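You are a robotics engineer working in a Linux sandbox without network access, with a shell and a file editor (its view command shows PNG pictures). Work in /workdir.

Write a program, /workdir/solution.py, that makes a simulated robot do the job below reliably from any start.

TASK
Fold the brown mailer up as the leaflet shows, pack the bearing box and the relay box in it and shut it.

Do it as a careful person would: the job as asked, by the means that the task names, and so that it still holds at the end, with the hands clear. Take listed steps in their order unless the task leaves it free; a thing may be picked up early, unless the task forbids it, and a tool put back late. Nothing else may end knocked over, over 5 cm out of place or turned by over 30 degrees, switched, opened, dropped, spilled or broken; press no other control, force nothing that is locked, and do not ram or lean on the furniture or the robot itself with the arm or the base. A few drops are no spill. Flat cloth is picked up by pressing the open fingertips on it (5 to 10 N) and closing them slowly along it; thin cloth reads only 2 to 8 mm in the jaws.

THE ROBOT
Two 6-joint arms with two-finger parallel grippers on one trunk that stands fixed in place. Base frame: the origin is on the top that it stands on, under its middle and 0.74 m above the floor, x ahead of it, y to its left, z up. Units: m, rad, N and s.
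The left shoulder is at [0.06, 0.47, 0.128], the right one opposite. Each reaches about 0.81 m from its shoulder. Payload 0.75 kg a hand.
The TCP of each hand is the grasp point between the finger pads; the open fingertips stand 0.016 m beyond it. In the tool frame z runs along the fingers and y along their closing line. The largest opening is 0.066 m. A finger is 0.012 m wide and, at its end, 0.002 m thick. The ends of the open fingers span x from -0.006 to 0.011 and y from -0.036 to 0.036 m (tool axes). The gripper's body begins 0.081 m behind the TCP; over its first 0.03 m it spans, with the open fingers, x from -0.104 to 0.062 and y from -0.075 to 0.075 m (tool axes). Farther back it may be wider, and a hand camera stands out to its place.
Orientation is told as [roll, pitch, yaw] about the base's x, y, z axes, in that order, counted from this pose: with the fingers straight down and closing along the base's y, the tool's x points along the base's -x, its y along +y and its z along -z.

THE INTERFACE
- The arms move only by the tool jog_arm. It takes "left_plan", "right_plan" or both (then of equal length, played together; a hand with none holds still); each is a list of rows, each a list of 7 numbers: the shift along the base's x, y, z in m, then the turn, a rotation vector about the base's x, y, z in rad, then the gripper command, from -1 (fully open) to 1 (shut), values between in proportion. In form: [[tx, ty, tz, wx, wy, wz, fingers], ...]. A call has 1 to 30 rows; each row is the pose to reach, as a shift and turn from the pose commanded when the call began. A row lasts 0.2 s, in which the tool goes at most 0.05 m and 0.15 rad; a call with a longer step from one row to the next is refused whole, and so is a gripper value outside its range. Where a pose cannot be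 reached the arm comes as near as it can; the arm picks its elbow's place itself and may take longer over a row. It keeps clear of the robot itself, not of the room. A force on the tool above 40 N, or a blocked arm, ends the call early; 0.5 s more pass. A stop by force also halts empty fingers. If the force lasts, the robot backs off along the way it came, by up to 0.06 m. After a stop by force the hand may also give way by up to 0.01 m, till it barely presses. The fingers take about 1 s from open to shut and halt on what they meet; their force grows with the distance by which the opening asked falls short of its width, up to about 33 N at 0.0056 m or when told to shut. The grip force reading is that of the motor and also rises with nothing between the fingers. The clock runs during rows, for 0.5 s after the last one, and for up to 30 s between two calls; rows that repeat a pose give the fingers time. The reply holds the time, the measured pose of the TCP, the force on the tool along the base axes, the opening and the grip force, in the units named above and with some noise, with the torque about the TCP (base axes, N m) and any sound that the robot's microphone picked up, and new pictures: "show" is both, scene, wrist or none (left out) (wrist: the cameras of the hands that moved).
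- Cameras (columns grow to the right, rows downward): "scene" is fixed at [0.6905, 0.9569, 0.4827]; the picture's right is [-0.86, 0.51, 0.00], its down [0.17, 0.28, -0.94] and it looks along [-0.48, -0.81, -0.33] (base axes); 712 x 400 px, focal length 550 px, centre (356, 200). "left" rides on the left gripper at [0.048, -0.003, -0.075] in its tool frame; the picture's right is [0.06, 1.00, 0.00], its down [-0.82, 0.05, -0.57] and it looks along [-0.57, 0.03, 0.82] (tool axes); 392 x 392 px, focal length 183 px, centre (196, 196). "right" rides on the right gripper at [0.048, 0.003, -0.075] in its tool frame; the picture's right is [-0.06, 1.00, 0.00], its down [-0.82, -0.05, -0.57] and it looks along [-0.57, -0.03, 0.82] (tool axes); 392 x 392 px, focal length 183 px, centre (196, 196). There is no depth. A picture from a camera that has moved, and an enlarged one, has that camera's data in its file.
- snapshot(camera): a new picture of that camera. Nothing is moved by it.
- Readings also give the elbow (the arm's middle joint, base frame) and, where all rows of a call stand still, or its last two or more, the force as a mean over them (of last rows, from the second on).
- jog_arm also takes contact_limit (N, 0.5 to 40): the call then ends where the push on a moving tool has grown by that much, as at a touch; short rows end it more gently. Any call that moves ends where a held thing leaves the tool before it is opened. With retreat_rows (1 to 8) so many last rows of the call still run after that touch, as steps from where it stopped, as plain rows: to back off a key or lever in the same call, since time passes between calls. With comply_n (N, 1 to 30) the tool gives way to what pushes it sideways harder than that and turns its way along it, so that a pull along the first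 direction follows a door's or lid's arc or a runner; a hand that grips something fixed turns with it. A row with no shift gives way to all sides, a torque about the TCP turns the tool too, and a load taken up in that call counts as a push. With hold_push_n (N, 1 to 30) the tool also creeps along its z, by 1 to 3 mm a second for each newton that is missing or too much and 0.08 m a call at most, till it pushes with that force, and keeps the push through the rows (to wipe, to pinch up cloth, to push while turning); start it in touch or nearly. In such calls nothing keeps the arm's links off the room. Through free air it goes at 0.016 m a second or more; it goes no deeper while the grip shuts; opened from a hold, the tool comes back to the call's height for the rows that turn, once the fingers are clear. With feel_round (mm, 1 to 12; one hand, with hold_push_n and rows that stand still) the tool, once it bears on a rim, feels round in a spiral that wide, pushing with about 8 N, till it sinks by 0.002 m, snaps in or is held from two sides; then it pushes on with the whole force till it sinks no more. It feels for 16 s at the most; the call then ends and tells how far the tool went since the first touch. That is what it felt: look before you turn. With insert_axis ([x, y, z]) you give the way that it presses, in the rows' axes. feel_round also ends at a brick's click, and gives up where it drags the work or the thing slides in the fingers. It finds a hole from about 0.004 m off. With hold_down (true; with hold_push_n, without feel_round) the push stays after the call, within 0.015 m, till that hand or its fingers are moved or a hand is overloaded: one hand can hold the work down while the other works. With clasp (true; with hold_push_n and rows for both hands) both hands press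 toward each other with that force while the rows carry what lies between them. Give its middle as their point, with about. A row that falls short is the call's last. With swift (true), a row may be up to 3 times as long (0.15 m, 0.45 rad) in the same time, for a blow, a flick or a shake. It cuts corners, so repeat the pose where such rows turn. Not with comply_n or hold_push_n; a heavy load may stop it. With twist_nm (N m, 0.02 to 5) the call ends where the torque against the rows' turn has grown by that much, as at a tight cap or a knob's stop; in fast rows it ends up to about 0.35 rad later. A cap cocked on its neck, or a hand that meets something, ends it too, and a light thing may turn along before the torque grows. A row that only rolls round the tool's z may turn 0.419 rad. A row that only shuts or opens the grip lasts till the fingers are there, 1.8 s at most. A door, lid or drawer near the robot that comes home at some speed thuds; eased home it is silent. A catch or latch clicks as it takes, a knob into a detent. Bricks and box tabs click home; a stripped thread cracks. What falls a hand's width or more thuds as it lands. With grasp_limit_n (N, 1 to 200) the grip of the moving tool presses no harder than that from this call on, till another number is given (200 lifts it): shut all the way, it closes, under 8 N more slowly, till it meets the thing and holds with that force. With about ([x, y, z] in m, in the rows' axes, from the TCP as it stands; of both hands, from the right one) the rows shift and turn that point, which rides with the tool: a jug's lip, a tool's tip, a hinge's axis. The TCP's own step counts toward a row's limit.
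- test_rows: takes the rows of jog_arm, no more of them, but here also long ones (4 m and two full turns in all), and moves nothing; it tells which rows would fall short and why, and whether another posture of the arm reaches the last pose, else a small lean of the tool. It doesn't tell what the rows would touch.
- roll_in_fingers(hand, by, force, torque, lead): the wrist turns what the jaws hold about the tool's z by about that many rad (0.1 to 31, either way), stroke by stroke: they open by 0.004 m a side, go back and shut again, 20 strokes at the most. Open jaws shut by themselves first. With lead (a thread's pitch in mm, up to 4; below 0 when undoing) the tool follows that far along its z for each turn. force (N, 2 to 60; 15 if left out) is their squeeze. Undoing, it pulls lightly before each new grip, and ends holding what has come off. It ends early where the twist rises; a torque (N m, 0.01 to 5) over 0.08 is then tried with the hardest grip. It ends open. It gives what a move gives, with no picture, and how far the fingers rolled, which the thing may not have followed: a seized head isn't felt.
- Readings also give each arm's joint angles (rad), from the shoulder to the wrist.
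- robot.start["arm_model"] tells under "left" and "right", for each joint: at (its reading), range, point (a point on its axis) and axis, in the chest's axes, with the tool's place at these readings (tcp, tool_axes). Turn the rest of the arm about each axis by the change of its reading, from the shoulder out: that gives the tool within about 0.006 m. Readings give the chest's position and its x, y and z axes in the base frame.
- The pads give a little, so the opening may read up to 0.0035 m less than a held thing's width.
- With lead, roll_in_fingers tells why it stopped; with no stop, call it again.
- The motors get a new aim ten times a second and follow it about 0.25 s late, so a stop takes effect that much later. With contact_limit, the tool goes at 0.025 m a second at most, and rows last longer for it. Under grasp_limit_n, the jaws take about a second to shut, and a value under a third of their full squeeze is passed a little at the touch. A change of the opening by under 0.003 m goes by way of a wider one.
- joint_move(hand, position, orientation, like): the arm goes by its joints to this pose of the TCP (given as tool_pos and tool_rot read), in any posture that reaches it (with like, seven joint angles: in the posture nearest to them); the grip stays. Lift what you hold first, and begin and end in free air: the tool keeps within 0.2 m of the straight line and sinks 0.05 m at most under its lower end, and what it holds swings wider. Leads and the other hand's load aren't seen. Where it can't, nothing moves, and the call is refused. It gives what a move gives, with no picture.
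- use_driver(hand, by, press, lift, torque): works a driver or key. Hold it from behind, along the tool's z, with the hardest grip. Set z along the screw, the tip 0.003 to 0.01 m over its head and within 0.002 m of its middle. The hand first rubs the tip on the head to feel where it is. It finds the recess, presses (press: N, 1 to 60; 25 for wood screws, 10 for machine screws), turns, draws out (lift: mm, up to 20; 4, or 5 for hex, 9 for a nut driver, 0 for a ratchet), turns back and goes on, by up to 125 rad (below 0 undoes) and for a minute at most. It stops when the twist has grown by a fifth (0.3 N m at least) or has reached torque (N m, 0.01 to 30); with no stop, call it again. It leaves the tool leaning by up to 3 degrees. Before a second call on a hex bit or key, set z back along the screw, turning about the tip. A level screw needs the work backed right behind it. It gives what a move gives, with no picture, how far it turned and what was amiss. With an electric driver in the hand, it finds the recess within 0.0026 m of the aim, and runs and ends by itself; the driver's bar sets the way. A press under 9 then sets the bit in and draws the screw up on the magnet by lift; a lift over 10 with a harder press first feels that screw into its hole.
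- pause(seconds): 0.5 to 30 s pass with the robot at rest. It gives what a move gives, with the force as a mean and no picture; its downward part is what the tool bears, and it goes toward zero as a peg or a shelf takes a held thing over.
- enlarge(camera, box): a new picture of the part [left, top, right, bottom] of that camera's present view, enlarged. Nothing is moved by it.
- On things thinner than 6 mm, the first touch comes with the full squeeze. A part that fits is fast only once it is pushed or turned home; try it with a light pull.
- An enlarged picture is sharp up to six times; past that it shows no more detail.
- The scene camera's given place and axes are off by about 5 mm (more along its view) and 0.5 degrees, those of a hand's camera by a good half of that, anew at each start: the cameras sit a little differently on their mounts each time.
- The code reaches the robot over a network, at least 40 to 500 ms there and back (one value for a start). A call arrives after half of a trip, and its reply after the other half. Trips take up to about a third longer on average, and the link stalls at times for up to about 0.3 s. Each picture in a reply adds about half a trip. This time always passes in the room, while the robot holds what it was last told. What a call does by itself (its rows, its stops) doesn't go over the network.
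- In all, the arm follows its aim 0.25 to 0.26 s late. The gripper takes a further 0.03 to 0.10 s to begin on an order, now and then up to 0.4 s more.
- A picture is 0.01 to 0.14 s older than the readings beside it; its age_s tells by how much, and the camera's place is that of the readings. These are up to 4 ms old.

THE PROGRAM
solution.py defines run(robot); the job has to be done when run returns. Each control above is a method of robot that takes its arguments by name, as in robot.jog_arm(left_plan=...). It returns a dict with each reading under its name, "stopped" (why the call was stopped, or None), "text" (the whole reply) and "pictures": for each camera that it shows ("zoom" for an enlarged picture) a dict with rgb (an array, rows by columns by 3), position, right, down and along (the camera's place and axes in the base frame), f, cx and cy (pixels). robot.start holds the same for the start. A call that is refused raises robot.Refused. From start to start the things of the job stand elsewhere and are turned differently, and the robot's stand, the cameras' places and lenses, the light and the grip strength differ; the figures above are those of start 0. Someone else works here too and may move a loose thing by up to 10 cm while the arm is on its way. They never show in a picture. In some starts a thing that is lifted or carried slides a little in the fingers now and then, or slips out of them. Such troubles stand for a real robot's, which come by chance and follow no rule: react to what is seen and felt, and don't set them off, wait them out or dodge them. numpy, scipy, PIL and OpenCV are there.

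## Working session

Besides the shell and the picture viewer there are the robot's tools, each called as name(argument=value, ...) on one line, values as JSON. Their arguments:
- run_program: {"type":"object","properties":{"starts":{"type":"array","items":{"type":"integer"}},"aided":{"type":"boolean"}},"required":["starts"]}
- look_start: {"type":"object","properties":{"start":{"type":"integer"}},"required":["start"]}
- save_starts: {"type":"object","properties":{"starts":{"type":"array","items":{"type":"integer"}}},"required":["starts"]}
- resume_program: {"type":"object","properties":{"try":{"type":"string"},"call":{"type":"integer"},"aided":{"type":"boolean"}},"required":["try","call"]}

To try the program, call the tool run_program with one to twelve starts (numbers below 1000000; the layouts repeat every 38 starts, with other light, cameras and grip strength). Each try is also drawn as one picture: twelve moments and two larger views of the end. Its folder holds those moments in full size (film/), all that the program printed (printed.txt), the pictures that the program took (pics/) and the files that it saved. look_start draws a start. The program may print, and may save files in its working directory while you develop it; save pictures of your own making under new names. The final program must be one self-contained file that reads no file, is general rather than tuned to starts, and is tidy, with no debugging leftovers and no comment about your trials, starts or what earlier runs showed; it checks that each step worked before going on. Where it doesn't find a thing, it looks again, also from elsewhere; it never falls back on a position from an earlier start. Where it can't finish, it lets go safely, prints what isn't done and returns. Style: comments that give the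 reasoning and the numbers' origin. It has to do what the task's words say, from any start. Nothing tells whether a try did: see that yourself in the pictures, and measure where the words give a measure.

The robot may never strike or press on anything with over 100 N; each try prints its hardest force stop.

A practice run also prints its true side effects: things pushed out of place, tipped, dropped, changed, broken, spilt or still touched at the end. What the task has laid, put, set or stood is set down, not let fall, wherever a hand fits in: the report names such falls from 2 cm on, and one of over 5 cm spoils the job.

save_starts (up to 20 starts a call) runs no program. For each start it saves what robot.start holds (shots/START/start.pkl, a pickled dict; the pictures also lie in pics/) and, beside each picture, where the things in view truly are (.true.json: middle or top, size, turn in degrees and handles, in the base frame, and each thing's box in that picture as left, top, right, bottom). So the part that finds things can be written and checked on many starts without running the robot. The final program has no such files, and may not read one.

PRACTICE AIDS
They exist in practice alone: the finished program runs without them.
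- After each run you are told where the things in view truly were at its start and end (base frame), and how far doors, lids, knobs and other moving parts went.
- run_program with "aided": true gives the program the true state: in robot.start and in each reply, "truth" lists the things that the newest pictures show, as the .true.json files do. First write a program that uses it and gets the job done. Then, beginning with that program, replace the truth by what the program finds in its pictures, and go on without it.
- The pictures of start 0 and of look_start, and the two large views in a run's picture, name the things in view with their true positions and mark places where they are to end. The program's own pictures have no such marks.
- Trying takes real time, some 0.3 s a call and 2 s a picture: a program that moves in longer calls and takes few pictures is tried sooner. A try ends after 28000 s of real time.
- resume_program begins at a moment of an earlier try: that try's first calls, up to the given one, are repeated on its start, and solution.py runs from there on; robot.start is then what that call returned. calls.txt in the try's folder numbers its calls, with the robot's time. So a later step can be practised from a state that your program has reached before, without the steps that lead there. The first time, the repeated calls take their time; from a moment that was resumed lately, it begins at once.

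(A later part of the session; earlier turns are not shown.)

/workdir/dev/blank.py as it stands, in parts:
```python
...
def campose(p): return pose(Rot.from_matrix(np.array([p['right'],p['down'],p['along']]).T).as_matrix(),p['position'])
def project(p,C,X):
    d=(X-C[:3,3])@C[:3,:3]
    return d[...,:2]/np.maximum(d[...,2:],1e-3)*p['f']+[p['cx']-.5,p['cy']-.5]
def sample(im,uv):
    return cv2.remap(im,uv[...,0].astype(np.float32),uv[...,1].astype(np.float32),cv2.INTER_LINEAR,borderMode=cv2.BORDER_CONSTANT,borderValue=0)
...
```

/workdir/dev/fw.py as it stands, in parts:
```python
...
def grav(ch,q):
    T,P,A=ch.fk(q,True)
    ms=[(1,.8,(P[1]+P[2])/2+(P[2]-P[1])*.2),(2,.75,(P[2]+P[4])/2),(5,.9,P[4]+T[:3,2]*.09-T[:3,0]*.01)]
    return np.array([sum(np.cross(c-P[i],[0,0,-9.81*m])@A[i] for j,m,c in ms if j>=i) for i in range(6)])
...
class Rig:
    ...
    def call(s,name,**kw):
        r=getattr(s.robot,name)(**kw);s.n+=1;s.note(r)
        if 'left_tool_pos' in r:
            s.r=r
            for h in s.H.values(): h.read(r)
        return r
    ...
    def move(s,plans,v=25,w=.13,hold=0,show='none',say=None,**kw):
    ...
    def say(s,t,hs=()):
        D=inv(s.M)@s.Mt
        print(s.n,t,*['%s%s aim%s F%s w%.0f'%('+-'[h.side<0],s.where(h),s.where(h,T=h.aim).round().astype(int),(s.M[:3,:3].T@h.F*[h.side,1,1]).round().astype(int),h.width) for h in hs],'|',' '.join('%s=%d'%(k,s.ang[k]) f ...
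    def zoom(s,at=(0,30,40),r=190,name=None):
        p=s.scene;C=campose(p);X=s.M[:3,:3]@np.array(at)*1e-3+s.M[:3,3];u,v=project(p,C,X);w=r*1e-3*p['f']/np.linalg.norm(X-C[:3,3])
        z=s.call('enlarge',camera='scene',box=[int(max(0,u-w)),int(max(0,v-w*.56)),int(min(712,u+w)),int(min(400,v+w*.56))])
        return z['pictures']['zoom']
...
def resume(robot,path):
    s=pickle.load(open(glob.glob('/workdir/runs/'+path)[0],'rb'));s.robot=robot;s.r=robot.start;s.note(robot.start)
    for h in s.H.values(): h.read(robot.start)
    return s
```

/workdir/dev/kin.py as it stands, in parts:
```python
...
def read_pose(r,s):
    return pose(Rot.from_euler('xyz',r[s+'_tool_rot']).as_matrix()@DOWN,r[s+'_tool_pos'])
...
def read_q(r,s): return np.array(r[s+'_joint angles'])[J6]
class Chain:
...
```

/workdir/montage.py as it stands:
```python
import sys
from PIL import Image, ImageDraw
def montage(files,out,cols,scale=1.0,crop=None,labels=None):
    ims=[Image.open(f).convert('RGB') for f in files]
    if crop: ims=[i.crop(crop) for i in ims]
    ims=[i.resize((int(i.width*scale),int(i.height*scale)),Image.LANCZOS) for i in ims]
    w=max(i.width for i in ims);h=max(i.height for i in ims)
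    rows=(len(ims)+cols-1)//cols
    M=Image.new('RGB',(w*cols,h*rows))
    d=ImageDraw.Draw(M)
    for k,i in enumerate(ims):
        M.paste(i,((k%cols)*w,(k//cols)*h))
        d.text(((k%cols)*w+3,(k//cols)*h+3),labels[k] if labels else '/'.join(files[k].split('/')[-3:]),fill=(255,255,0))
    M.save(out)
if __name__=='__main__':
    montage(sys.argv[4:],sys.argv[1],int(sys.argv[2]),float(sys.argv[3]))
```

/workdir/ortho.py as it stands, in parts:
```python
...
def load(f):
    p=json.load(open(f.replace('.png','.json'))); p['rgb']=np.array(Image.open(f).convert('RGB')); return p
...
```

run_program(starts=[15], aided=true)

```text
start 15: the program ran to its end; ended at 54 s after 35 calls; force stops 0; side effects: spares mailer right side is still touched; spares mailer left side is still touched; picture: runs/005_start15/film.png
truly, at the start (base frame, m): brown mailer middle [0.168, -0.023, 0.002], turned 90.0 degrees; bearing box middle [0.031, -0.185, 0.008], turned 96.0 degrees; brown mailer inside top [0.164, -0.023, 0.003], turned 90.0 degrees; relay box middle [0.049, 0.185, 0.009], turned -166.0 degrees; brown mailer right front ear middle [0.25, 0.09, 0.002], turned to -0.0 degrees (shut 90.0, open 0.0); brown mailer front wall middle [0.251, -0.023, 0.002], turned to 0.0 degrees (shut 90.0, open 0.0); brown mailer left front ear middle [0.249, -0.137, 0.002], turned to -0.0 degrees (shut 90.0, open 0.0); brown mailer right outer wall middle [0.168, 0.1, 0.002], turned to -0.0 degrees (shut 90.0, open 0.0); brown mailer right wall top middle [0.168, 0.133, 0.002], turned to 0.0 degrees (shut 90.0, open 0.0); brown mailer left inner wall middle [0.167, -0.211, 0.002], turned to 0.0 degrees (shut 90.0, open 0.0); brown mailer right inner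 wall middle [0.168, 0.165, 0.002], turned to 0.0 degrees (shut 90.0, open 0.0); brown mailer left wall top middle [0.167, -0.179, 0.002], turned to 0.0 degrees (shut 90.0, open 0.0); brown mailer left outer wall middle [0.167, -0.146, 0.002], turned to -0.0 degrees (shut 90.0, open 0.0); brown mailer right back ear middle [0.086, 0.091, 0.002], turned to 0.0 degrees (shut 90.0, open 0.0); brown mailer back wall middle [0.084, -0.023, 0.002], turned to -0.0 degrees (shut 90.0, open 0.0); brown mailer left back ear middle [0.085, -0.137, 0.002], turned to 0.0 degrees (shut 90.0, open 0.0)
truly, at the end (base frame, m): brown mailer middle [0.167, -0.024, 0.002], turned 90.0 degrees; bearing box middle [0.031, -0.185, 0.008], turned 96.0 degrees; brown mailer inside top [0.163, -0.024, 0.003], turned 90.0 degrees; relay box middle [0.049, 0.185, 0.009], turned -166.0 degrees; brown mailer left outer wall middle [0.167, -0.147, 0.001], turned to -0.1 degrees (shut 90.0, open 0.0); brown mailer right outer wall middle [0.168, 0.099, 0.001], turned to -0.1 degrees (shut 90.0, open 0.0); brown mailer right wall top middle [0.168, 0.132, 0.001], turned to 1.0 degrees (shut 90.0, open 0.0); brown mailer left wall top middle [0.167, -0.18, 0.001], turned to 1.2 degrees (shut 90.0, open 0.0); brown mailer right inner wall middle [0.168, 0.164, 0.002], turned to -0.0 degrees (shut 90.0, open 0.0); brown mailer left inner wall middle [0.167, -0.212, 0.002], turned to -0.0 degrees (shut 90.0, open 0.0); brown mailer left front ear middle [0.249, -0.138, 0.002], turned to 0.0 degrees (shut 90.0, open 0.0); brown mailer right back ear middle [0.086, 0.09, 0.002], turned to 0.0 degrees (shut 90.0, open 0.0); brown mailer left back ear middle [0.085, -0.138, 0.002], turned to 0.0 degrees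 (shut 90.0, open 0.0); brown mailer right front ear middle [0.25, 0.089, 0.002], turned to -0.0 degrees (shut 90.0, open 0.0); brown mailer front wall middle [0.251, -0.025, 0.002], turned to 0.0 degrees (shut 90.0, open 0.0); brown mailer back wall middle [0.084, -0.024, 0.002], turned to 0.0 degrees (shut 90.0, open 0.0)
truly, parts that move: brown mailer right front ear turns from 90 (shut) to 0 (open) degrees: -0 at the start, -0 to -0 on the way, -0 at the end; brown mailer front wall turns from 90 (shut) to 0 (open) degrees: 0 at the start, 0 to 0 on the way, 0 at the end; brown mailer left front ear turns from 90 (shut) to 0 (open) degrees: -0 at the start, -0 to -0 on the way, 0 at the end; brown mailer right outer wall turns from 90 (shut) to 0 (open) degrees: -0 at the start, -0.1 to -0 on the way, -0.1 at the end; brown mailer right wall top turns from 90 (shut) to 0 (open) degrees: 0 at the start, 0 to 1 on the way, 1 at the end; brown mailer left inner wall turns from 90 (shut) to 0 (open) degrees: 0 at the start, 0 to 0 on the way, -0 at the end; brown mailer right inner wall turns from 90 (shut) to 0 (open) degrees: 0 at the start, 0 to 0 on the way, -0 at the end; brown mailer left wall top turns from 90 (shut) to 0 (open) degrees: 0 at the start, 0 to 1.2 on the way, 1.2 at the end
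 | M [ 1 -6] 1 t0
17 z +[129.4  -0.2  12.1] aim[130   0   5] F[-2  0  5] w0 -[129.8  -0.6  10.3] aim[130   0   5] F[-1  0  5] w66 |  | M [ 1 -6] 1 t0
18 z +[130.   -0.3  10.1] aim[130   0   3] F[-1  0  5] w0 -[130.3  -0.3   9.2] aim[130   0   3] F[-2 -1  5] w66 |  | M [ 1 -6] 1 t0
19 z +[129.5  -0.5   8.5] aim[130   0   1] F[-2 -1  5] w0 -[129.9  -0.7   7. ] aim[130   0   1] F[-1 -1  5] w66 |  | M [ 1 -6] 1 t0
20 z +[130.2  -0.2   5.1] aim[130   0  -2] F[-3 -1  6] w0 -[130.5  -0.4   3.6] aim[130   0  -2] F[-2 -1  6] w66 |  | M [ 1 -6] 1 t0
21 z +[130.3  -0.2   4.7] aim[130   0  -5] F[ 0  0 12] w0 -[130.3  -0.5   3. ] aim[130   0  -5] F[ 1  0 14] w66 | outer-=0 top+=0 top-=0 | M [ 1 -6] 1 t0
22 z +[130.3  -0.2   4.7] aim[130   0  -8] F[ 2  1 20] w0 -[130.1  -0.4   2.9] aim[130   0  -8] F[ 3  1 22] w66 | outer+=0 outer-=0 top+=0 top-=0 | M [ 1 -6] 1 t0
23 z +[130.2  -0.2   4.6] aim[130   0 -12] F[ 5  2 29] w0 -[129.8  -0.5   2.7] aim[130   0 -12] F[ 7  1 34] w66 | outer+=0 outer-=0 top+=1 top-=1 | M [ 1 -6] 1 t0
24 z +[130.2  -0.2   4.7] aim[130   0  -8] F[ 7  2 20] w0 -[129.8  -0.5   2.9] aim[130   0  -8] F[ 6  1 23] w66 | outer+=0 outer-=0 top+=1 top-=1 | M [ 1 -6] 1 t0
25 z +[130.2  -0.2   4.7] aim[130   0  -4] F[ 5  1 11] w0 -[129.8  -0.4   3. ] aim[130   0  -4] F[ 5  0 11] w66 | outer+=0 outer-=0 top+=1 top-=1 | M [ 1 -6] 1 t0
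26 z +[130.3  -0.2   4.8] aim[130   0   0] F[0 0 2] w0 -[130.2  -0.3   3.1] aim[130   0   0] F[-2 -1  2] w66 | top+=1 top-=1 | M [ 1 -6] 1 t0
27 z +[133.5   0.9   4.7] aim[130   0   4] F[ 0  0 -2] w0 -[134.3   0.8   3.4] aim[130   0   4] F[-1  0 -4] w66 | top+=1 top-=1 | M [ 0 -5] 1 t0
28 z +[135.8   1.8   5.1] aim[130   0   8] F[ 0  1 -6] w0 -[136.6   1.5   4. ] aim[130   0   8] F[-1  0 -8] w66 | top+=1 top-=1 | M [ 0 -5] 1 t0
29 z +[132.1   0.2   4.6] aim[130   0  -8] F[ 1  1 18] w0 -[131.5   0.3   2.8] aim[130   0  -8] F[ 4  1 23] w66 | outer+=0 outer-=0 top+=1 top-=1 | M [ 0 -5] 1 t0
31 xy +[132.1   0.1   4.6] aim[130  10  -8] F[-2 -4 18] w0 | outer+=0 outer-=0 top+=1 top-=1 | M [ 0 -5] 1 t0
32 xy +[132.    0.1   4.7] aim[130  20  -8] F[-4 -9 15] w0 | outer+=0 outer-=0 top+=1 top-=1 | M [ 0 -5] 1 t0
33 xy +[132.    0.2   4.6] aim[130   0  -8] F[12  4 16] w0 | outer+=0 outer-=0 top+=1 top-=1 | M [ 0 -5] 1 t0
34 xy +[132.2   0.3   4.8] aim[140   0  -8] F[-12  -2  12] w0 | outer+=0 outer-=0 top+=1 top-=1 | M [ 0 -5] 1 t0
35 xy +[132.1   0.2   4.6] aim[130   0  -8] F[11  3 16] w0 | outer+=0 outer-=0 top+=1 top-=1 | M [ 0 -5] 1 t0
```

```bash
cd /workdir; R=$(ls -d runs/* | tail -1); head -12 $R/printed.txt; cd dev; python3 - <<EOF
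from fw import *
from PIL import Image
S=pickle.load(open('../$R/fingers.pkl','rb'));ims=[]
for i,(p,T,w) in enumerate(S):
    a,z=np.meshgrid(np.arange(-120,90,1/3),np.arange(-170,30,1/3))
    X=np.stack([0*a,a,z] if i<2 else [a,0*a,z],-1)*1e-3@T[:3,:3].T+T[:3,3]
    im=sample(p['rgb'],project(p,campose(p),X));im=(255*(im/255)**.5).astype(np.uint8)
    for v in range(-160,100,20):
        k=(v+120)*3;cv2.line(im,(k,0),(k,600),(255,120,120),1);cv2.putText(im,str(v),(k,590),0,.4,(255,0,0))
        k=(v+170)*3;cv2.line(im,(0,k),(630,k),(255,120,120),1);cv2.putText(im,str(v),(0,k),0,.4,(255,0,0))
    ims.append(im)
Image.fromarray(np.hstack(ims)).save('../pics/m1.png')
EOF
```

```text
left [  2.4 -15.8  13.5  24.2   0.4  11.5] [-0.6 -1.7  1.9]
right [-30.3  -6.4   6.7  48.   51.8 -16.7] [-1.9  1.3  0.3]
cal rms 0.37 [148, 168, 159, 152, 288, 286, 202, 212, 268, 273]
6 park +[200.6   0.1  81.8] aim[200   0  80] F[-10  -4   0] w66 -[201.    0.4  81.6] aim[200   0  80] F[-9 -4  1] w66 |  | M [ 1 -6] 1 t0
MARK cal 7 17.1
8 pose +[251.2 -88.2 103.5] aim[250 -90 100] F[5 1 0] w66 |  | M [ 1 -6] 1 t0
10 pose +[252.  -87.9 103.3] aim[250 -90 100] F[5 1 0] w0 |  | M [ 1 -6] 1 t0
12 pose +[253.1 -86.6 101.9] aim[250 -90 100] F[ 7  2 -3] w0 |  | M [ 1 -6] 1 t0
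14 over +[135.9   1.   23.8] aim[130   0  20] F[10  2  1] w0 -[133.    0.4  21.7] aim[130   0  20] F[8 1 0] w66 |  | M [ 1 -6] 1 t0
15 z +[131.7   0.3  18. ] aim[130   0  12] F[3 1 3] w0 -[131.1  -0.6  16.5] aim[130   0  12] F[3 0 4] w66 |  | M [ 1 -6] 1 t0
16 z +[129.8  -0.3  15.6] aim[130   0   8] F[-2  0  5] w0 -[129.7  -0.5  13.3] aim[130   0   8] F[ 0 -1  4] w66 |  | M [ 1 -6] 1 t0
17 z +[129.4  -0.2  12.1] aim[130   0   5] F[-2  0  5] w0 -[129.8  -0.6  10.3] aim[130   0   5] F[-1  0  5] w66 |  | M [ 1 -6] 1 t0
```

View /workdir/pics/m1.png

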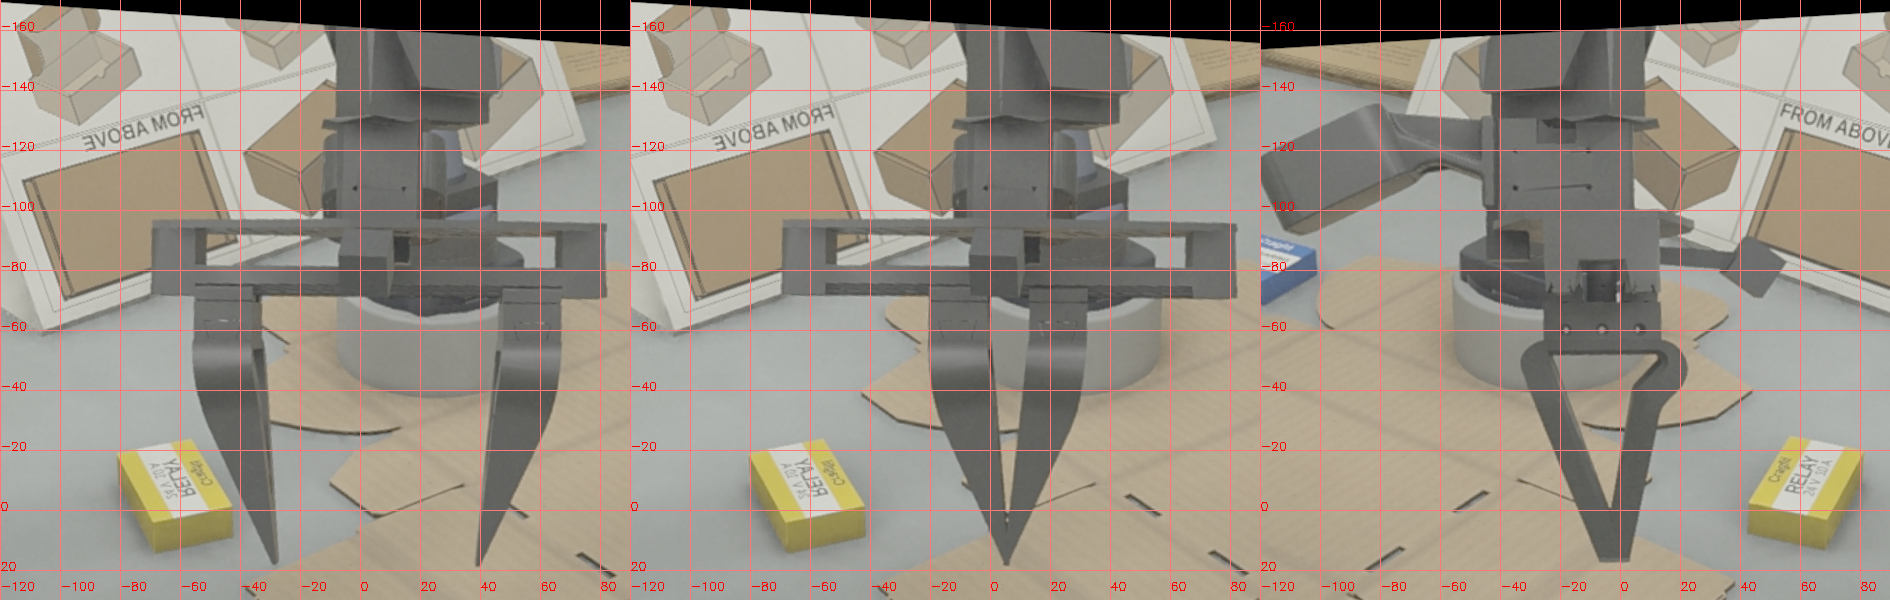

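```bash
cd /workdir; cat > solution.py <<'EOF'
import sys; sys.path.insert(0,'/workdir/dev')
from fw import *
def run(robot):
    sys.stdout=open('out.txt','w',buffering=1)
    g=resume(robot,'005_start15/state_cal*');P,N=g.P,g.N
    o=(90,35,0,0)
    g.move({P:[(235,0,60,*o),(232,0,10,*o)],N:[(40,0,50,0,25,0,66),(40,0,10,0,25,0,66)]},say='over')
    g.move({P:[(230,0,-2,*o)],N:[(40,0,-6,0,25,0,66)]},v=5,say='down')
    for x,z in[(222,0),(216,0),(212,0),(211,4),(211,8),(210,14),(207,20),(200,24),(190,25),(170,25)]:
        g.move({P:[(x,0,z,*o)]},v=3,say='s')
        if z in(14,24): g.zoom((130,0,20),130)
    for x,z in[(150,30),(200,30),(130,35),(190,35),(110,42),(170,42),(96,45),(160,45),(75,42),(150,45)]:
        g.move({P:[(x,0,z,*o)]},v=10,say='f')
        if x in(96,75): g.zoom((80,0,50),150)
    for t in(1,3,10,20):
        g.call('pause',seconds=t);g.say('wait')
    g.zoom((80,0,50),150)
EOF
cat > show.sh <<'EOF'
cd /workdir; R=$(ls -d runs/* | tail -1); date; echo $R; cat $R/out.txt; F=$(ls $R/pics/*.png | grep -v '/000_'); [ -n "$F" ] && python3 montage.py pics/m1.png ${1:-3} ${2:-0.8} $F
EOF
```

```text
(no output)
```

resume_program(try="005_start15", call=7, aided=true)

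```text
start 15: the program ran to its end; ended at 91 s after 31 calls; force stops 0; side effects: spares mailer is still touched; picture: runs/006_start15/film.png
truly, at the start (base frame, m): brown mailer middle [0.168, -0.023, 0.002], turned 90.0 degrees; bearing box middle [0.031, -0.185, 0.008], turned 96.0 degrees; brown mailer inside top [0.164, -0.023, 0.003], turned 90.0 degrees; relay box middle [0.049, 0.185, 0.009], turned -166.0 degrees; brown mailer right front ear middle [0.25, 0.09, 0.002], turned to -0.0 degrees (shut 90.0, open 0.0); brown mailer front wall middle [0.251, -0.023, 0.002], turned to 0.0 degrees (shut 90.0, open 0.0); brown mailer left front ear middle [0.249, -0.137, 0.002], turned to -0.0 degrees (shut 90.0, open 0.0); brown mailer right outer wall middle [0.168, 0.1, 0.002], turned to -0.0 degrees (shut 90.0, open 0.0); brown mailer right wall top middle [0.168, 0.133, 0.002], turned to 0.0 degrees (shut 90.0, open 0.0); brown mailer left inner wall middle [0.167, -0.211, 0.002], turned to 0.0 degrees (shut 90.0, open 0.0); brown mailer right inner wall middle [0.168, 0.165, 0.002], turned to 0.0 degrees (shut 90.0, open 0.0); brown mailer left wall top middle [0.167, -0.179, 0.002], turned to 0.0 degrees (shut 90.0, open 0.0); brown mailer left outer wall middle [0.167, -0.146, 0.002], turned to -0.0 degrees (shut 90.0, open 0.0); brown mailer right back ear middle [0.086, 0.091, 0.002], turned to 0.0 degrees (shut 90.0, open 0.0); brown mailer back wall middle [0.084, -0.023, 0.002], turned to -0.0 degrees (shut 90.0, open 0.0); brown mailer left back ear middle [0.085, -0.137, 0.002], turned to 0.0 degrees (shut 90.0, open 0.0)
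truly, at the end (base frame, m): brown mailer middle [0.168, -0.02, 0.002], turned 90.0 degrees; bearing box middle [0.031, -0.185, 0.008], turned 96.0 degrees; brown mailer inside top [0.164, -0.02, 0.003], turned 90.0 degrees; relay box middle [0.049, 0.185, 0.009], turned -166.0 degrees; brown mailer right wall top middle [0.168, 0.136, 0.002], turned to -0.0 degrees (shut 90.0, open 0.0); brown mailer right inner wall middle [0.168, 0.168, 0.002], turned to -0.0 degrees (shut 90.0, open 0.0); brown mailer right outer wall middle [0.168, 0.103, 0.002], turned to 0.0 degrees (shut 90.0, open 0.0); brown mailer left outer wall middle [0.168, -0.143, 0.002], turned to 0.0 degrees (shut 90.0, open 0.0); brown mailer front wall middle [0.251, -0.02, 0.002], turned to 0.0 degrees (shut 90.0, open 0.0); brown mailer back wall middle [0.084, -0.02, 0.002], turned to 0.0 degrees (shut 90.0, open 0.0); brown mailer left front ear middle [0.25, -0.134, 0.002], turned to 0.0 degrees (shut 90.0, open 0.0); brown mailer right front ear middle [0.25, 0.093, 0.002], turned to -0.0 degrees (shut 90.0, open 0.0); brown mailer left back ear middle [0.085, -0.133, 0.002], turned to 0.0 degrees (shut 90.0, open 0.0); brown mailer right back ear middle [0.086, 0.094, 0.002], turned to 0.0 degrees (shut 90.0, open 0.0); brown mailer left wall top middle [0.167, -0.176, 0.002], turned to -0.0 degrees (shut 90.0, open 0.0); brown mailer left inner wall middle [0.167, -0.208, 0.002], turned to -0.0 degrees (shut 90.0, open 0.0)
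truly, parts that move: brown mailer right front ear turns from 90 (shut) to 0 (open) degrees: -0 at the start, -0 to -0 on the way, -0 at the end; brown mailer front wall turns from 90 (shut) to 0 (open) degrees: 0 at the start, 0 to 0 on the way, 0 at the end; brown mailer left front ear turns from 90 (shut) to 0 (open) degrees: -0 at the start, -0 to -0 on the way, 0 at the end; brown mailer right outer wall turns from 90 (shut) to 0 (open) degrees: -0 at the start, -0 to -0 on the way, 0 at the end; brown mailer right wall top turns from 90 (shut) to 0 (open) degrees: 0 at the start, 0 to 0 on the way, -0 at the end; brown mailer left inner wall turns from 90 (shut) to 0 (open) degrees: 0 at the start, 0 to 0 on the way, -0 at the end; brown mailer right inner wall turns from 90 (shut) to 0 (open) degrees: 0 at the start, 0 to 0 on the way, -0 at the end; brown mailer left wall top turns from 90 (shut) to 0 (open) degrees: 0 at the start, 0 to 0 on the way, -0 at the end
```

```bash
sh /workdir/show.sh
```

```text
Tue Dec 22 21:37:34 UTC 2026
runs/006_start15
8 over +[234.8  -2.5  16.8] aim[232   0  10] F[-1 -2  4] w0 -[41.  -2.7 15.3] aim[40  0 10] F[-1  0  6] w66 |  | M [ 1 -6] 1 t0
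9 down +[233.5  -2.6   4.9] aim[230   0  -2] F[ 1 -3  4] w0 -[38.4 -2.9  5.8] aim[40  0 -6] F[ 2 -1 13] w66 |  | M [ 3 -5] 1 t0
10 s +[230.    2.4   3.1] aim[222   0   0] F[7 4 0] w0 |  | M [ 3 -5] 1 t0
11 s +[224.8   1.9   2.5] aim[216   0   0] F[8 3 3] w0 |  | M [ 3 -5] 1 t0
12 s +[221.2   1.8   2.7] aim[212   0   0] F[14  5  5] w0 |  | M [ 3 -5] 1 t0
13 s +[221.2   1.7   2.7] aim[211   0   4] F[ 2  0 -4] w0 |  | M [ 3 -5] 1 t0
14 s +[220.4   2.3   6. ] aim[211   0   8] F[-1  1 -6] w0 |  | M [ 3 -5] 1 t0
15 s +[218.6   1.3  12.4] aim[210   0  14] F[-1  0 -7] w0 |  | M [ 3 -5] 1 t0
17 s +[215.7   1.7  18.1] aim[207   0  20] F[ 0  0 -6] w0 |  | M [ 3 -5] 1 t0
18 s +[207.7   1.7  23.8] aim[200   0  24] F[ 2  1 -4] w0 |  | M [ 3 -5] 1 t0
20 s +[197.4   1.7  27.5] aim[190   0  25] F[7 3 2] w0 |  | M [ 3 -5] 1 t0
21 s +[177.9   0.8  27. ] aim[170   0  25] F[8 3 0] w0 |  | M [ 3 -5] 1 t0
22 f +[157.5   1.2  31.6] aim[150   0  30] F[8 2 2] w0 |  | M [ 3 -5] 1 t0
23 f +[203.1  -0.3  32.5] aim[200   0  30] F[-8 -4 -3] w0 |  | M [ 3 -5] 1 t0
24 f +[138.3   0.7  37.2] aim[130   0  35] F[8 2 1] w0 |  | M [ 4 -5] 1 t0
25 f +[193.   -0.6  38.4] aim[190   0  35] F[-9 -4 -5] w0 |  | M [ 4 -5] 1 t0
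26 f +[117.6   2.2  44.5] aim[110   0  42] F[10  3  1] w0 |  | M [ 4 -5] 1 t0
27 f +[172.6   0.1  44.1] aim[170   0  42] F[-11  -4  -3] w0 |  | M [ 4 -5] 1 t0
28 f +[104.1   0.3  46.4] aim[96  0 45] F[9 2 2] w0 |  | M [ 4 -5] 1 t0
30 f +[162.1  -2.1  46.7] aim[160   0  45] F[-11  -4  -4] w0 |  | M [ 4 -5] 1 t0
31 f +[83.4  0.8 45.5] aim[75  0 42] F[9 3 2] w0 |  | M [ 4 -5] 1 t0
33 f +[152.2  -0.2  46.2] aim[150   0  45] F[-10  -4  -3] w0 |  | M [ 4 -5] 1 t0
34 wait |  | M [ 4 -5] 1 t0
35 wait |  | M [ 4 -5] 1 t0
36 wait |  | M [ 4 -5] 1 t0
37 wait |  | M [ 4 -5] 1 t0
```

View /workdir/pics/m1.png

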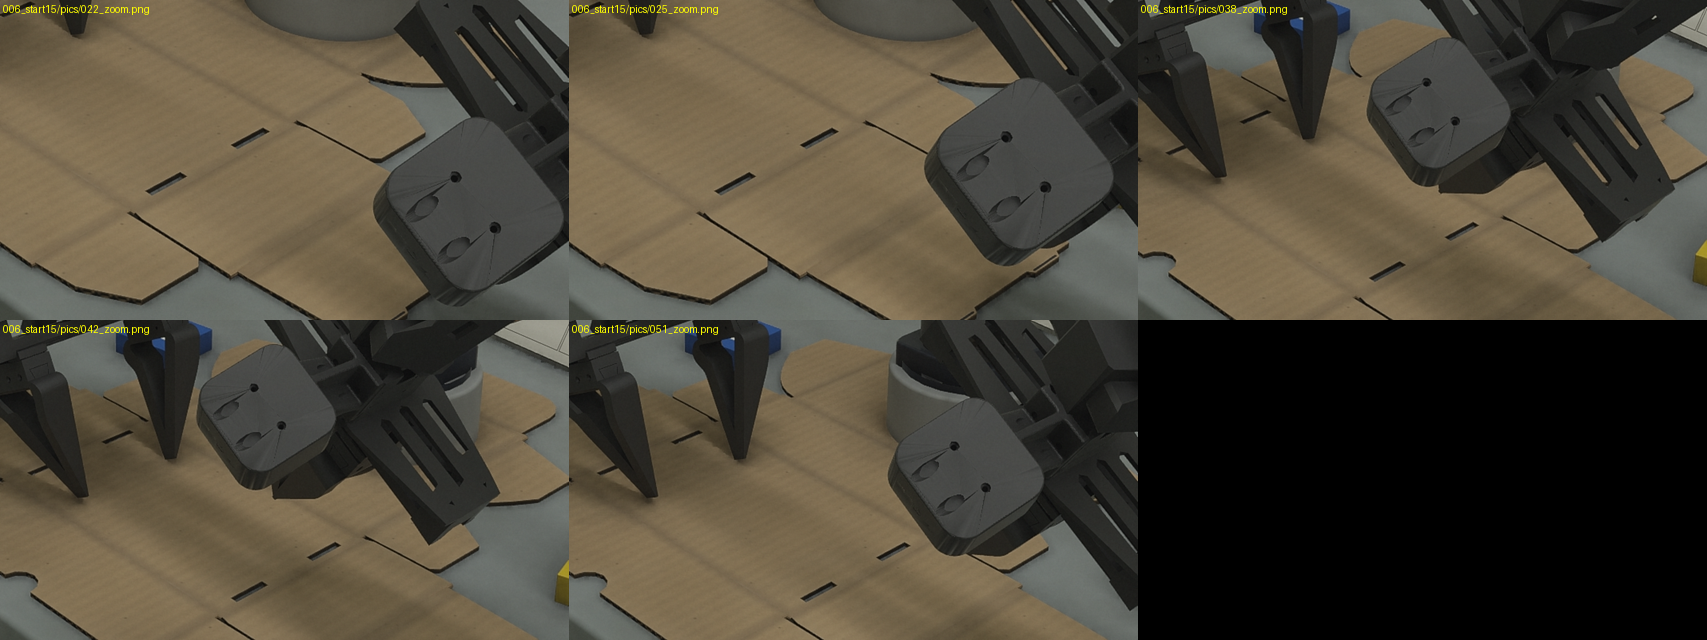

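```bash
cd /workdir/dev; cat > ident.py <<'EOF'
from fw import *
import sys
np.set_printoptions(precision=2)
def logs(d):
    with open(d+'/log.pkl','rb') as f:
        while 1:
            try: yield pickle.load(f)
            except EOFError: return
if __name__=='__main__':
  for k in('left','right'):
    D=[]
    for d in sys.argv[1:]:
        st=pickle.load(open('/workdir/shots/%s/start.pkl'%d.split('start')[1],'rb'));ch=Chain(st,k)
        for n,a,c,r in logs(d):
            if k+'_plan' not in a: continue
            q=ch.ik(read_pose(r,k),read_q(r,k));qc=ch.ik(c[k][0],q);T,J=ch.jac(q)
            tau=J.T@np.r_[r.get(k+'_mean force',r[k+'_force']),r[k+'_moment']]
            D.append((q,q-qc,tau,grav(ch,q),np.linalg.inv(J)))
    q,e,tau,g,Ji=map(np.array,zip(*D))
    sc=np.array([.3,.3,.2,.1,.1,.02])
    def fn(x): return np.r_[((x[:6]*(e-Ji@x[6:12])-tau-x[12:18]*g)/sc).ravel(),x[12:18]]
    r=least_squares(fn,np.r_[[50]*6,np.zeros(12)])
    print(k,'kp',r.x[:6],'cmd0 err',r.x[6:12]*1e3,'g',r.x[12:],'res',r.fun[:-6].reshape(-1,6).std(0)*sc)
    print(tau[:14]);print(g[:14].mean(0))
    print('start tau',ch.jac(read_q(st,k))[1].T@np.r_[st[k+'_force'],st[k+'_moment']],st[k+'_tool_rot'])
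EOF
python3 ident.py ../runs/005_start15 ../runs/006_start15
```

```text
left kp [ 48.22 156.53 290.35  -2.01  67.66   0.16] cmd0 err [ 1.26  0.09  7.98 -6.85 -4.21  7.69] g [-0.    0.59  0.77 -0.59  1.86 -0.42] res [0.34 1.6  1.28 0.27 1.06 0.08]
[[-0.5  -0.03 -3.61 -0.02 -2.11 -0.01]
 [ 0.01  0.19 -3.22 -0.14 -1.58  0.08]
 [ 0.21  0.79  3.59 -0.04  1.71 -0.01]
 [-0.1  -1.6  -1.59  0.2  -0.51 -0.05]
 [-0.22 -0.06 -3.59  0.09 -1.91  0.13]
 [ 0.02 -0.14 -3.43 -0.08 -1.75 -0.16]
 [-0.58 -0.23  1.29  0.25  0.7   0.03]
 [-0.54 -0.15  1.39  0.17  0.71  0.02]
 [-0.66  0.61  2.7   0.46  1.04 -0.04]
 [-0.33  0.95  3.74 -0.23  2.28 -0.04]
 [ 0.07 -0.67  0.69 -0.1   0.95 -0.07]
 [ 0.08 -1.78 -1.64 -0.12 -0.03 -0.04]
 [ 0.11 -1.71 -1.69 -0.08 -0.14 -0.04]
 [-0.01 -1.69 -1.28 -0.13  0.1  -0.04]]
[ 0.    5.1   3.38  0.02  0.08 -0.  ]
start tau [ 0.2  -0.26 -0.19  0.09 -0.02 -0.01] [0.014, 0.009, -0.005]
right kp [ 61.21 230.68 291.03  -1.45  59.1   -0.51] cmd0 err [-4.19  3.85  4.76 15.3  21.69  3.15] g [0.   0.49 0.94 0.28 4.38 0.48] res [0.17 1.23 0.89 0.12 0.86 0.1 ]
[[-0.51  0.08 -3.37 -0.13 -1.94 -0.09]
 [-0.03  0.   -3.12 -0.15 -1.5   0.08]
 [ 0.08  0.58  3.16  0.2   1.46  0.06]
 [-0.01 -1.27 -1.27  0.2  -0.39 -0.03]
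 [-0.25 -0.09 -3.07 -0.   -1.63  0.05]
 [-0.07 -0.23 -3.3   0.02 -1.67 -0.04]
 [-0.48  0.31  2.72 -0.01  1.34  0.08]
 [-0.37 -0.87  0.22 -0.01  0.75  0.07]
 [-0.17 -1.95 -1.67 -0.06 -0.5   0.03]
 [-0.1  -1.55 -1.25 -0.01  0.1   0.02]
 [-0.09 -1.68 -1.68  0.02 -0.13  0.03]
 [-0.21 -1.57 -1.38 -0.03  0.03  0.05]
 [-0.26 -1.8  -1.74 -0.02 -0.11  0.07]
 [ 0.   -4.22 -2.48  0.19  0.64 -0.08]]
[ 0.    4.53  3.28 -0.04  0.15 -0.  ]
start tau [-0.12  0.12  0.11 -0.1  -0.01  0.  ] [-0.011, 0.008, 0.005]
```

```bash
cd /workdir; cat > solution.py <<'EOF'
import sys; sys.path.insert(0,'/workdir/dev')
from fw import *
def run(robot):
    sys.stdout=open('out.txt','w',buffering=1)
    g=Rig(robot);P,N=g.P,g.N
    g.move({h:[(h.aim,66)] for h in(P,N)},hold=2)
    rng=np.random.default_rng(1)
    for i in range(14):
        c=np.array([rng.uniform(140,230),rng.uniform(-80,10),rng.uniform(50,110),90-i*13,rng.uniform(5,45),rng.uniform(-30,10)])
        for j in range(7):
            w=c+rng.uniform(-1,1,6)*[20,20,20,6,6,6]
            g.move({P:[w],N:[w]},hold=2*(j%2))
EOF
```

```text
(no output)
```

run_program(starts=[15,17], aided=true)

```text
start 15: the program ran to its end; ended at 122 s after 99 calls; force stops 4, the hardest at 40 N; side effects: none; picture: runs/007_start15/film.png
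truly, at the start (base frame, m): brown mailer middle [0.168, -0.023, 0.002], turned 90.0 degrees; bearing box middle [0.031, -0.185, 0.008], turned 96.0 degrees; brown mailer inside top [0.164, -0.023, 0.003], turned 90.0 degrees; relay box middle [0.049, 0.185, 0.009], turned -166.0 degrees; brown mailer right front ear middle [0.25, 0.09, 0.002], turned to -0.0 degrees (shut 90.0, open 0.0); brown mailer front wall middle [0.251, -0.023, 0.002], turned to 0.0 degrees (shut 90.0, open 0.0); brown mailer left front ear middle [0.249, -0.137, 0.002], turned to -0.0 degrees (shut 90.0, open 0.0); brown mailer right outer wall middle [0.168, 0.1, 0.002], turned to -0.0 degrees (shut 90.0, open 0.0); brown mailer right wall top middle [0.168, 0.133, 0.002], turned to 0.0 degrees (shut 90.0, open 0.0); brown mailer left inner wall middle [0.167, -0.211, 0.002], turned to 0.0 degrees (shut 90.0, open 0.0); brown mailer right inner wall middle [0.168, 0.165, 0.002], turned to 0.0 degrees (shut 90.0, open 0.0); brown mailer left wall top middle [0.167, -0.179, 0.002], turned to 0.0 degrees (shut 90.0, open 0.0); brown mailer left outer wall middle [0.167, -0.146, 0.002], turned to -0.0 degrees (shut 90.0, open 0.0); brown mailer right back ear middle [0.086, 0.091, 0.002], turned to 0.0 degrees (shut 90.0, open 0.0); brown mailer back wall middle [0.084, -0.023, 0.002], turned to -0.0 degrees (shut 90.0, open 0.0); brown mailer left back ear middle [0.085, -0.137, 0.002], turned to 0.0 degrees (shut 90.0, open 0.0)
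truly, at the end (base frame, m): brown mailer middle [0.168, -0.023, 0.002], turned 90.0 degrees; bearing box middle [0.031, -0.185, 0.008], turned 96.0 degrees; brown mailer inside top [0.164, -0.023, 0.003], turned 90.0 degrees; relay box middle [0.049, 0.185, 0.009], turned -166.0 degrees; brown mailer right inner wall middle [0.168, 0.165, 0.002], turned to 0.0 degrees (shut 90.0, open 0.0); brown mailer left inner wall middle [0.167, -0.211, 0.002], turned to 0.0 degrees (shut 90.0, open 0.0); brown mailer right wall top middle [0.168, 0.133, 0.002], turned to 0.0 degrees (shut 90.0, open 0.0); brown mailer left wall top middle [0.167, -0.179, 0.002], turned to 0.0 degrees (shut 90.0, open 0.0); brown mailer right outer wall middle [0.168, 0.1, 0.002], turned to -0.0 degrees (shut 90.0, open 0.0); brown mailer left outer wall middle [0.167, -0.146, 0.002], turned to -0.0 degrees (shut 90.0, open 0.0); brown mailer right front ear middle [0.25, 0.09, 0.002], turned to -0.0 degrees (shut 90.0, open 0.0); brown mailer left front ear middle [0.249, -0.137, 0.002], turned to -0.0 degrees (shut 90.0, open 0.0); brown mailer right back ear middle [0.086, 0.091, 0.002], turned to 0.0 degrees (shut 90.0, open 0.0); brown mailer left back ear middle [0.085, -0.137, 0.002], turned to 0.0 degrees (shut 90.0, open 0.0); brown mailer right lid wing middle [0.002, 0.081, 0.002], turned to 0.0 degrees (shut 90.0, open 0.0); brown mailer left lid wing middle [0.001, -0.126, 0.002], turned to 0.0 degrees (shut 90.0, open 0.0)
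truly, parts that move: brown mailer right front ear turns from 90 (shut) to 0 (open) degrees: -0 at the start, -0 to -0 on the way, -0 at the end; brown mailer front wall turns from 90 (shut) to 0 (open) degrees: 0 at the start, 0 to 0 on the way, 0 at the end; brown mailer left front ear turns from 90 (shut) to 0 (open) degrees: -0 at the start, -0 to -0 on the way, -0 at the end; brown mailer right outer wall turns from 90 (shut) to 0 (open) degrees: -0 at the start, -0 to -0 on the way, -0 at the end; brown mailer right wall top turns from 90 (shut) to 0 (open) degrees: 0 at the start, 0 to 0 on the way, 0 at the end; brown mailer left inner wall turns from 90 (shut) to 0 (open) degrees: 0 at the start, 0 to 0 on the way, 0 at the end; brown mailer right inner wall turns from 90 (shut) to 0 (open) degrees: 0 at the start, 0 to 0 on the way, 0 at the end; brown mailer left wall top turns from 90 (shut) to 0 (open) degrees: 0 at the start, 0 to 0 on the way, 0 at the end

start 17: the program ran to its end; ended at 123 s after 99 calls; force stops 0; side effects: none; picture: runs/007_start17/film.png
truly, at the start (base frame, m): brown mailer middle [0.244, -0.031, 0.002], turned 78.0 degrees; bearing box middle [0.063, -0.206, 0.008], turned 8.0 degrees; brown mailer inside top [0.24, -0.03, 0.003], turned 78.0 degrees; relay box middle [0.13, 0.192, 0.009], turned 175.0 degrees; brown mailer right front ear middle [0.347, 0.064, 0.002], turned to -0.0 degrees (shut 90.0, open 0.0); brown mailer left front ear middle [0.301, -0.159, 0.002], turned to -0.0 degrees (shut 90.0, open 0.0); brown mailer right outer wall middle [0.269, 0.089, 0.002], turned to -0.0 degrees (shut 90.0, open 0.0); brown mailer right wall top middle [0.275, 0.121, 0.002], turned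 to 0.0 degrees (shut 90.0, open 0.0); brown mailer right inner wall middle [0.282, 0.153, 0.002], turned to 0.0 degrees (shut 90.0, open 0.0); brown mailer front wall middle [0.325, -0.048, 0.002], turned to 0.0 degrees (shut 90.0, open 0.0); brown mailer left outer wall middle [0.219, -0.152, 0.002], turned to -0.0 degrees (shut 90.0, open 0.0); brown mailer right back ear middle [0.186, 0.097, 0.002], turned to 0.0 degrees (shut 90.0, open 0.0); brown mailer left wall top middle [0.212, -0.184, 0.002], turned to 0.0 degrees (shut 90.0, open 0.0); brown mailer left inner wall middle [0.206, -0.216, 0.002], turned to 0.0 degrees (shut 90.0, open 0.0); brown mailer back wall middle [0.162, -0.014, 0.002], turned to -0.0 degrees (shut 90.0, open 0.0); brown mailer left back ear middle [0.14, -0.126, 0.002], turned to 0.0 degrees (shut 90.0, open 0.0)
truly, at the end (base frame, m): brown mailer middle [0.244, -0.031, 0.002], turned 78.0 degrees; bearing box middle [0.063, -0.206, 0.008], turned 8.0 degrees; brown mailer inside top [0.24, -0.03, 0.003], turned 78.0 degrees; relay box middle [0.13, 0.192, 0.009], turned 175.0 degrees; brown mailer left inner wall middle [0.206, -0.216, 0.002], turned to 0.0 degrees (shut 90.0, open 0.0); brown mailer right inner wall middle [0.282, 0.153, 0.002], turned to 0.0 degrees (shut 90.0, open 0.0); brown mailer left wall top middle [0.212, -0.184, 0.002], turned to 0.0 degrees (shut 90.0, open 0.0); brown mailer right wall top middle [0.275, 0.121, 0.002], turned to 0.0 degrees (shut 90.0, open 0.0); brown mailer right outer wall middle [0.269, 0.089, 0.002], turned to -0.0 degrees (shut 90.0, open 0.0); brown mailer left outer wall middle [0.219, -0.152, 0.002], turned to -0.0 degrees (shut 90.0, open 0.0); brown mailer right front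 ear middle [0.347, 0.064, 0.002], turned to -0.0 degrees (shut 90.0, open 0.0); brown mailer left front ear middle [0.301, -0.159, 0.002], turned to -0.0 degrees (shut 90.0, open 0.0); brown mailer left back ear middle [0.14, -0.126, 0.002], turned to 0.0 degrees (shut 90.0, open 0.0); brown mailer right back ear middle [0.186, 0.097, 0.002], turned to 0.0 degrees (shut 90.0, open 0.0); brown mailer left lid wing middle [0.06, -0.099, 0.002], turned to 0.0 degrees (shut 90.0, open 0.0); brown mailer front wall middle [0.325, -0.048, 0.002], turned to 0.0 degrees (shut 90.0, open 0.0)
truly, parts that move: brown mailer right front ear turns from 90 (shut) to 0 (open) degrees: -0 at the start, -0 to -0 on the way, -0 at the end; brown mailer left front ear turns from 90 (shut) to 0 (open) degrees: -0 at the start, -0 to -0 on the way, -0 at the end; brown mailer right outer wall turns from 90 (shut) to 0 (open) degrees: -0 at the start, -0 to -0 on the way, -0 at the end; brown mailer right wall top turns from 90 (shut) to 0 (open) degrees: 0 at the start, 0 to 0 on the way, 0 at the end; brown mailer right inner wall turns from 90 (shut) to 0 (open) degrees: 0 at the start, 0 to 0 on the way, 0 at the end; brown mailer front wall turns from 90 (shut) to 0 (open) degrees: 0 at the start, 0 to 0 on the way, 0 at the end; brown mailer left outer wall turns from 90 (shut) to 0 (open) degrees: -0 at the start, -0 to -0 on the way, -0 at the end; brown mailer right back ear turns from 90 (shut) to 0 (open) degrees: 0 at the start, 0 to 0 on the way, 0 at the end
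```

```bash
cd /workdir/dev; cat ../runs/007*/out.txt; cat > ident2.py <<'EOF'
from ident import *
from PIL import Image
np.set_printoptions(precision=1)
im=np.full((800,1800,3),255,np.uint8);row=0
for d in sys.argv[1:]:
  for k in('left','right'):
    D=[]
    st=pickle.load(open('/workdir/shots/%s/start.pkl'%d.split('start')[1],'rb'));ch=Chain(st,k);q0=read_q(st,k)
    for n,a,c,r in logs(d):
        q=ch.ik(read_pose(r,k),read_q(r,k));qc=ch.ik(c[k][0],q);T,J=ch.jac(q)
        Ji=np.linalg.inv(J);Ji[:,3:]=Ji[:,3:]@T[:3,:3]
        D.append((q-q0,q-qc,grav(ch,q),Ji));q0=q
    dq,e,g,Ji=map(np.array,zip(*D));ok=abs(dq)>.008
    def fn(x): return np.r_[((e-Ji@x[6:12]-x[12:18]*g+x[:6]*np.sign(dq))*ok).ravel()*1e3,x[12:18]*10]
    r=least_squares(fn,np.zeros(18),loss='soft_l1');x=r.x
    print(k,'fric',x[:6]*1e3,'cmd0 err',x[6:12]*1e3,'g',x[12:]*1e3,'res',r.fun[:-6].reshape(-1,6).std(0),'e0',(e-Ji@x[6:12])[0]*1e3,'g0',g[0])
    E=e-Ji@x[6:12]-x[12:18]*g
    for j in range(6):
        cv2.line(im,(j*300,row*200+100),(j*300+290,row*200+100),(200,200,200));cv2.line(im,(j*300+150,row*200),(j*300+150,row*200+190),(200,200,200))
        for i in range(len(E)): cv2.circle(im,(int(j*300+150+np.clip(dq[i,j]*700,-140,140)),int(row*200+100-E[i,j]*4000)),2,(255,0,0) if (i-1)%7%2 else (0,0,255),-1)
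    row+=1
Image.fromarray(im).save('../pics/m1.png')
EOF
python3 ident2.py ../runs/007*
```

```text
  !! 72 stopped in row 5 (right hand): the force on the tool passed its limit at 40 N (the readings are from after the stop); the commanded pose is now the measured one []
  !! 75 stopped in row 4 (right hand): the arm was blocked (upper arm on something outside); the commanded pose is now the measured one []
  !! 82 stopped in row 3 (right hand): the force on the tool passed its limit at 40 N (the readings are from after the stop); the commanded pose is now the measured one []
  !! 95 stopped in row 2 (right hand): the force on the tool passed its limit at 40 N (the readings are from after the stop); the commanded pose is now the measured one []
  !! 96 stopped in row 3 (right hand): the force on the tool passed its limit at 40 N (the readings are from after the stop); the commanded pose is now the measured one []
  !! 97 stopped in row 2 (right hand): the arm was blocked; the commanded pose is now the measured one []
left fric [2.7 8.4 8.8 4.8 4.5 4. ] cmd0 err [-0.6  0.7  5.9  1.1  0.1 -0.9] g [-0.   2.7  1.7  8.6  6.7 -4.9] res [11.  13.4 11.3 27.7  8.9 32.4] e0 [-0.1 13.7  8.6  1.7  0.3 -0.8] g0 [ 0.   8.   3.8  0.1  0.  -0. ]
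right fric [3.7 9.  8.2 4.  4.8 4.1] cmd0 err [-0.3  0.7  4.7 -3.7 -0.4  4.7] g [ -0.    2.8   1.8  20.1   9.9 -51.8] res [28.6 20.7 10.5 27.9 21.9 36. ] e0 [-1.5 12.2  7.3 -1.1  1.9 -6.1] g0 [ 0.   6.   3.8  0.1  0.1 -0. ]
left fric [ 1.9 12.5  7.2  4.9  4.8  2.4] cmd0 err [-0.1  0.1  6.   3.2 -0.9 -2. ] g [ -0.    2.2   3.1  14.5  12.9 -13.6] res [16.5  9.9 21.8 26.3  8.1 48.9] e0 [-0.8 10.  15.5  2.2  0.  -3.5] g0 [ 0.   8.1  3.7  0.1  0.  -0. ]
right fric [3.1 7.5 8.3 4.4 5.4 2.6] cmd0 err [-0.3  0.1  4.8  0.4 -1.5 -0.1] g [ 0.   3.4  1.8 11.6  0.5 16.4] res [4.6 3.9 3.6 5.4 4.9 7.6] e0 [-2.  13.2  5.7  2.6  3.3 -1.9] g0 [ 0.   6.8  3.8  0.1  0.1 -0. ]
```

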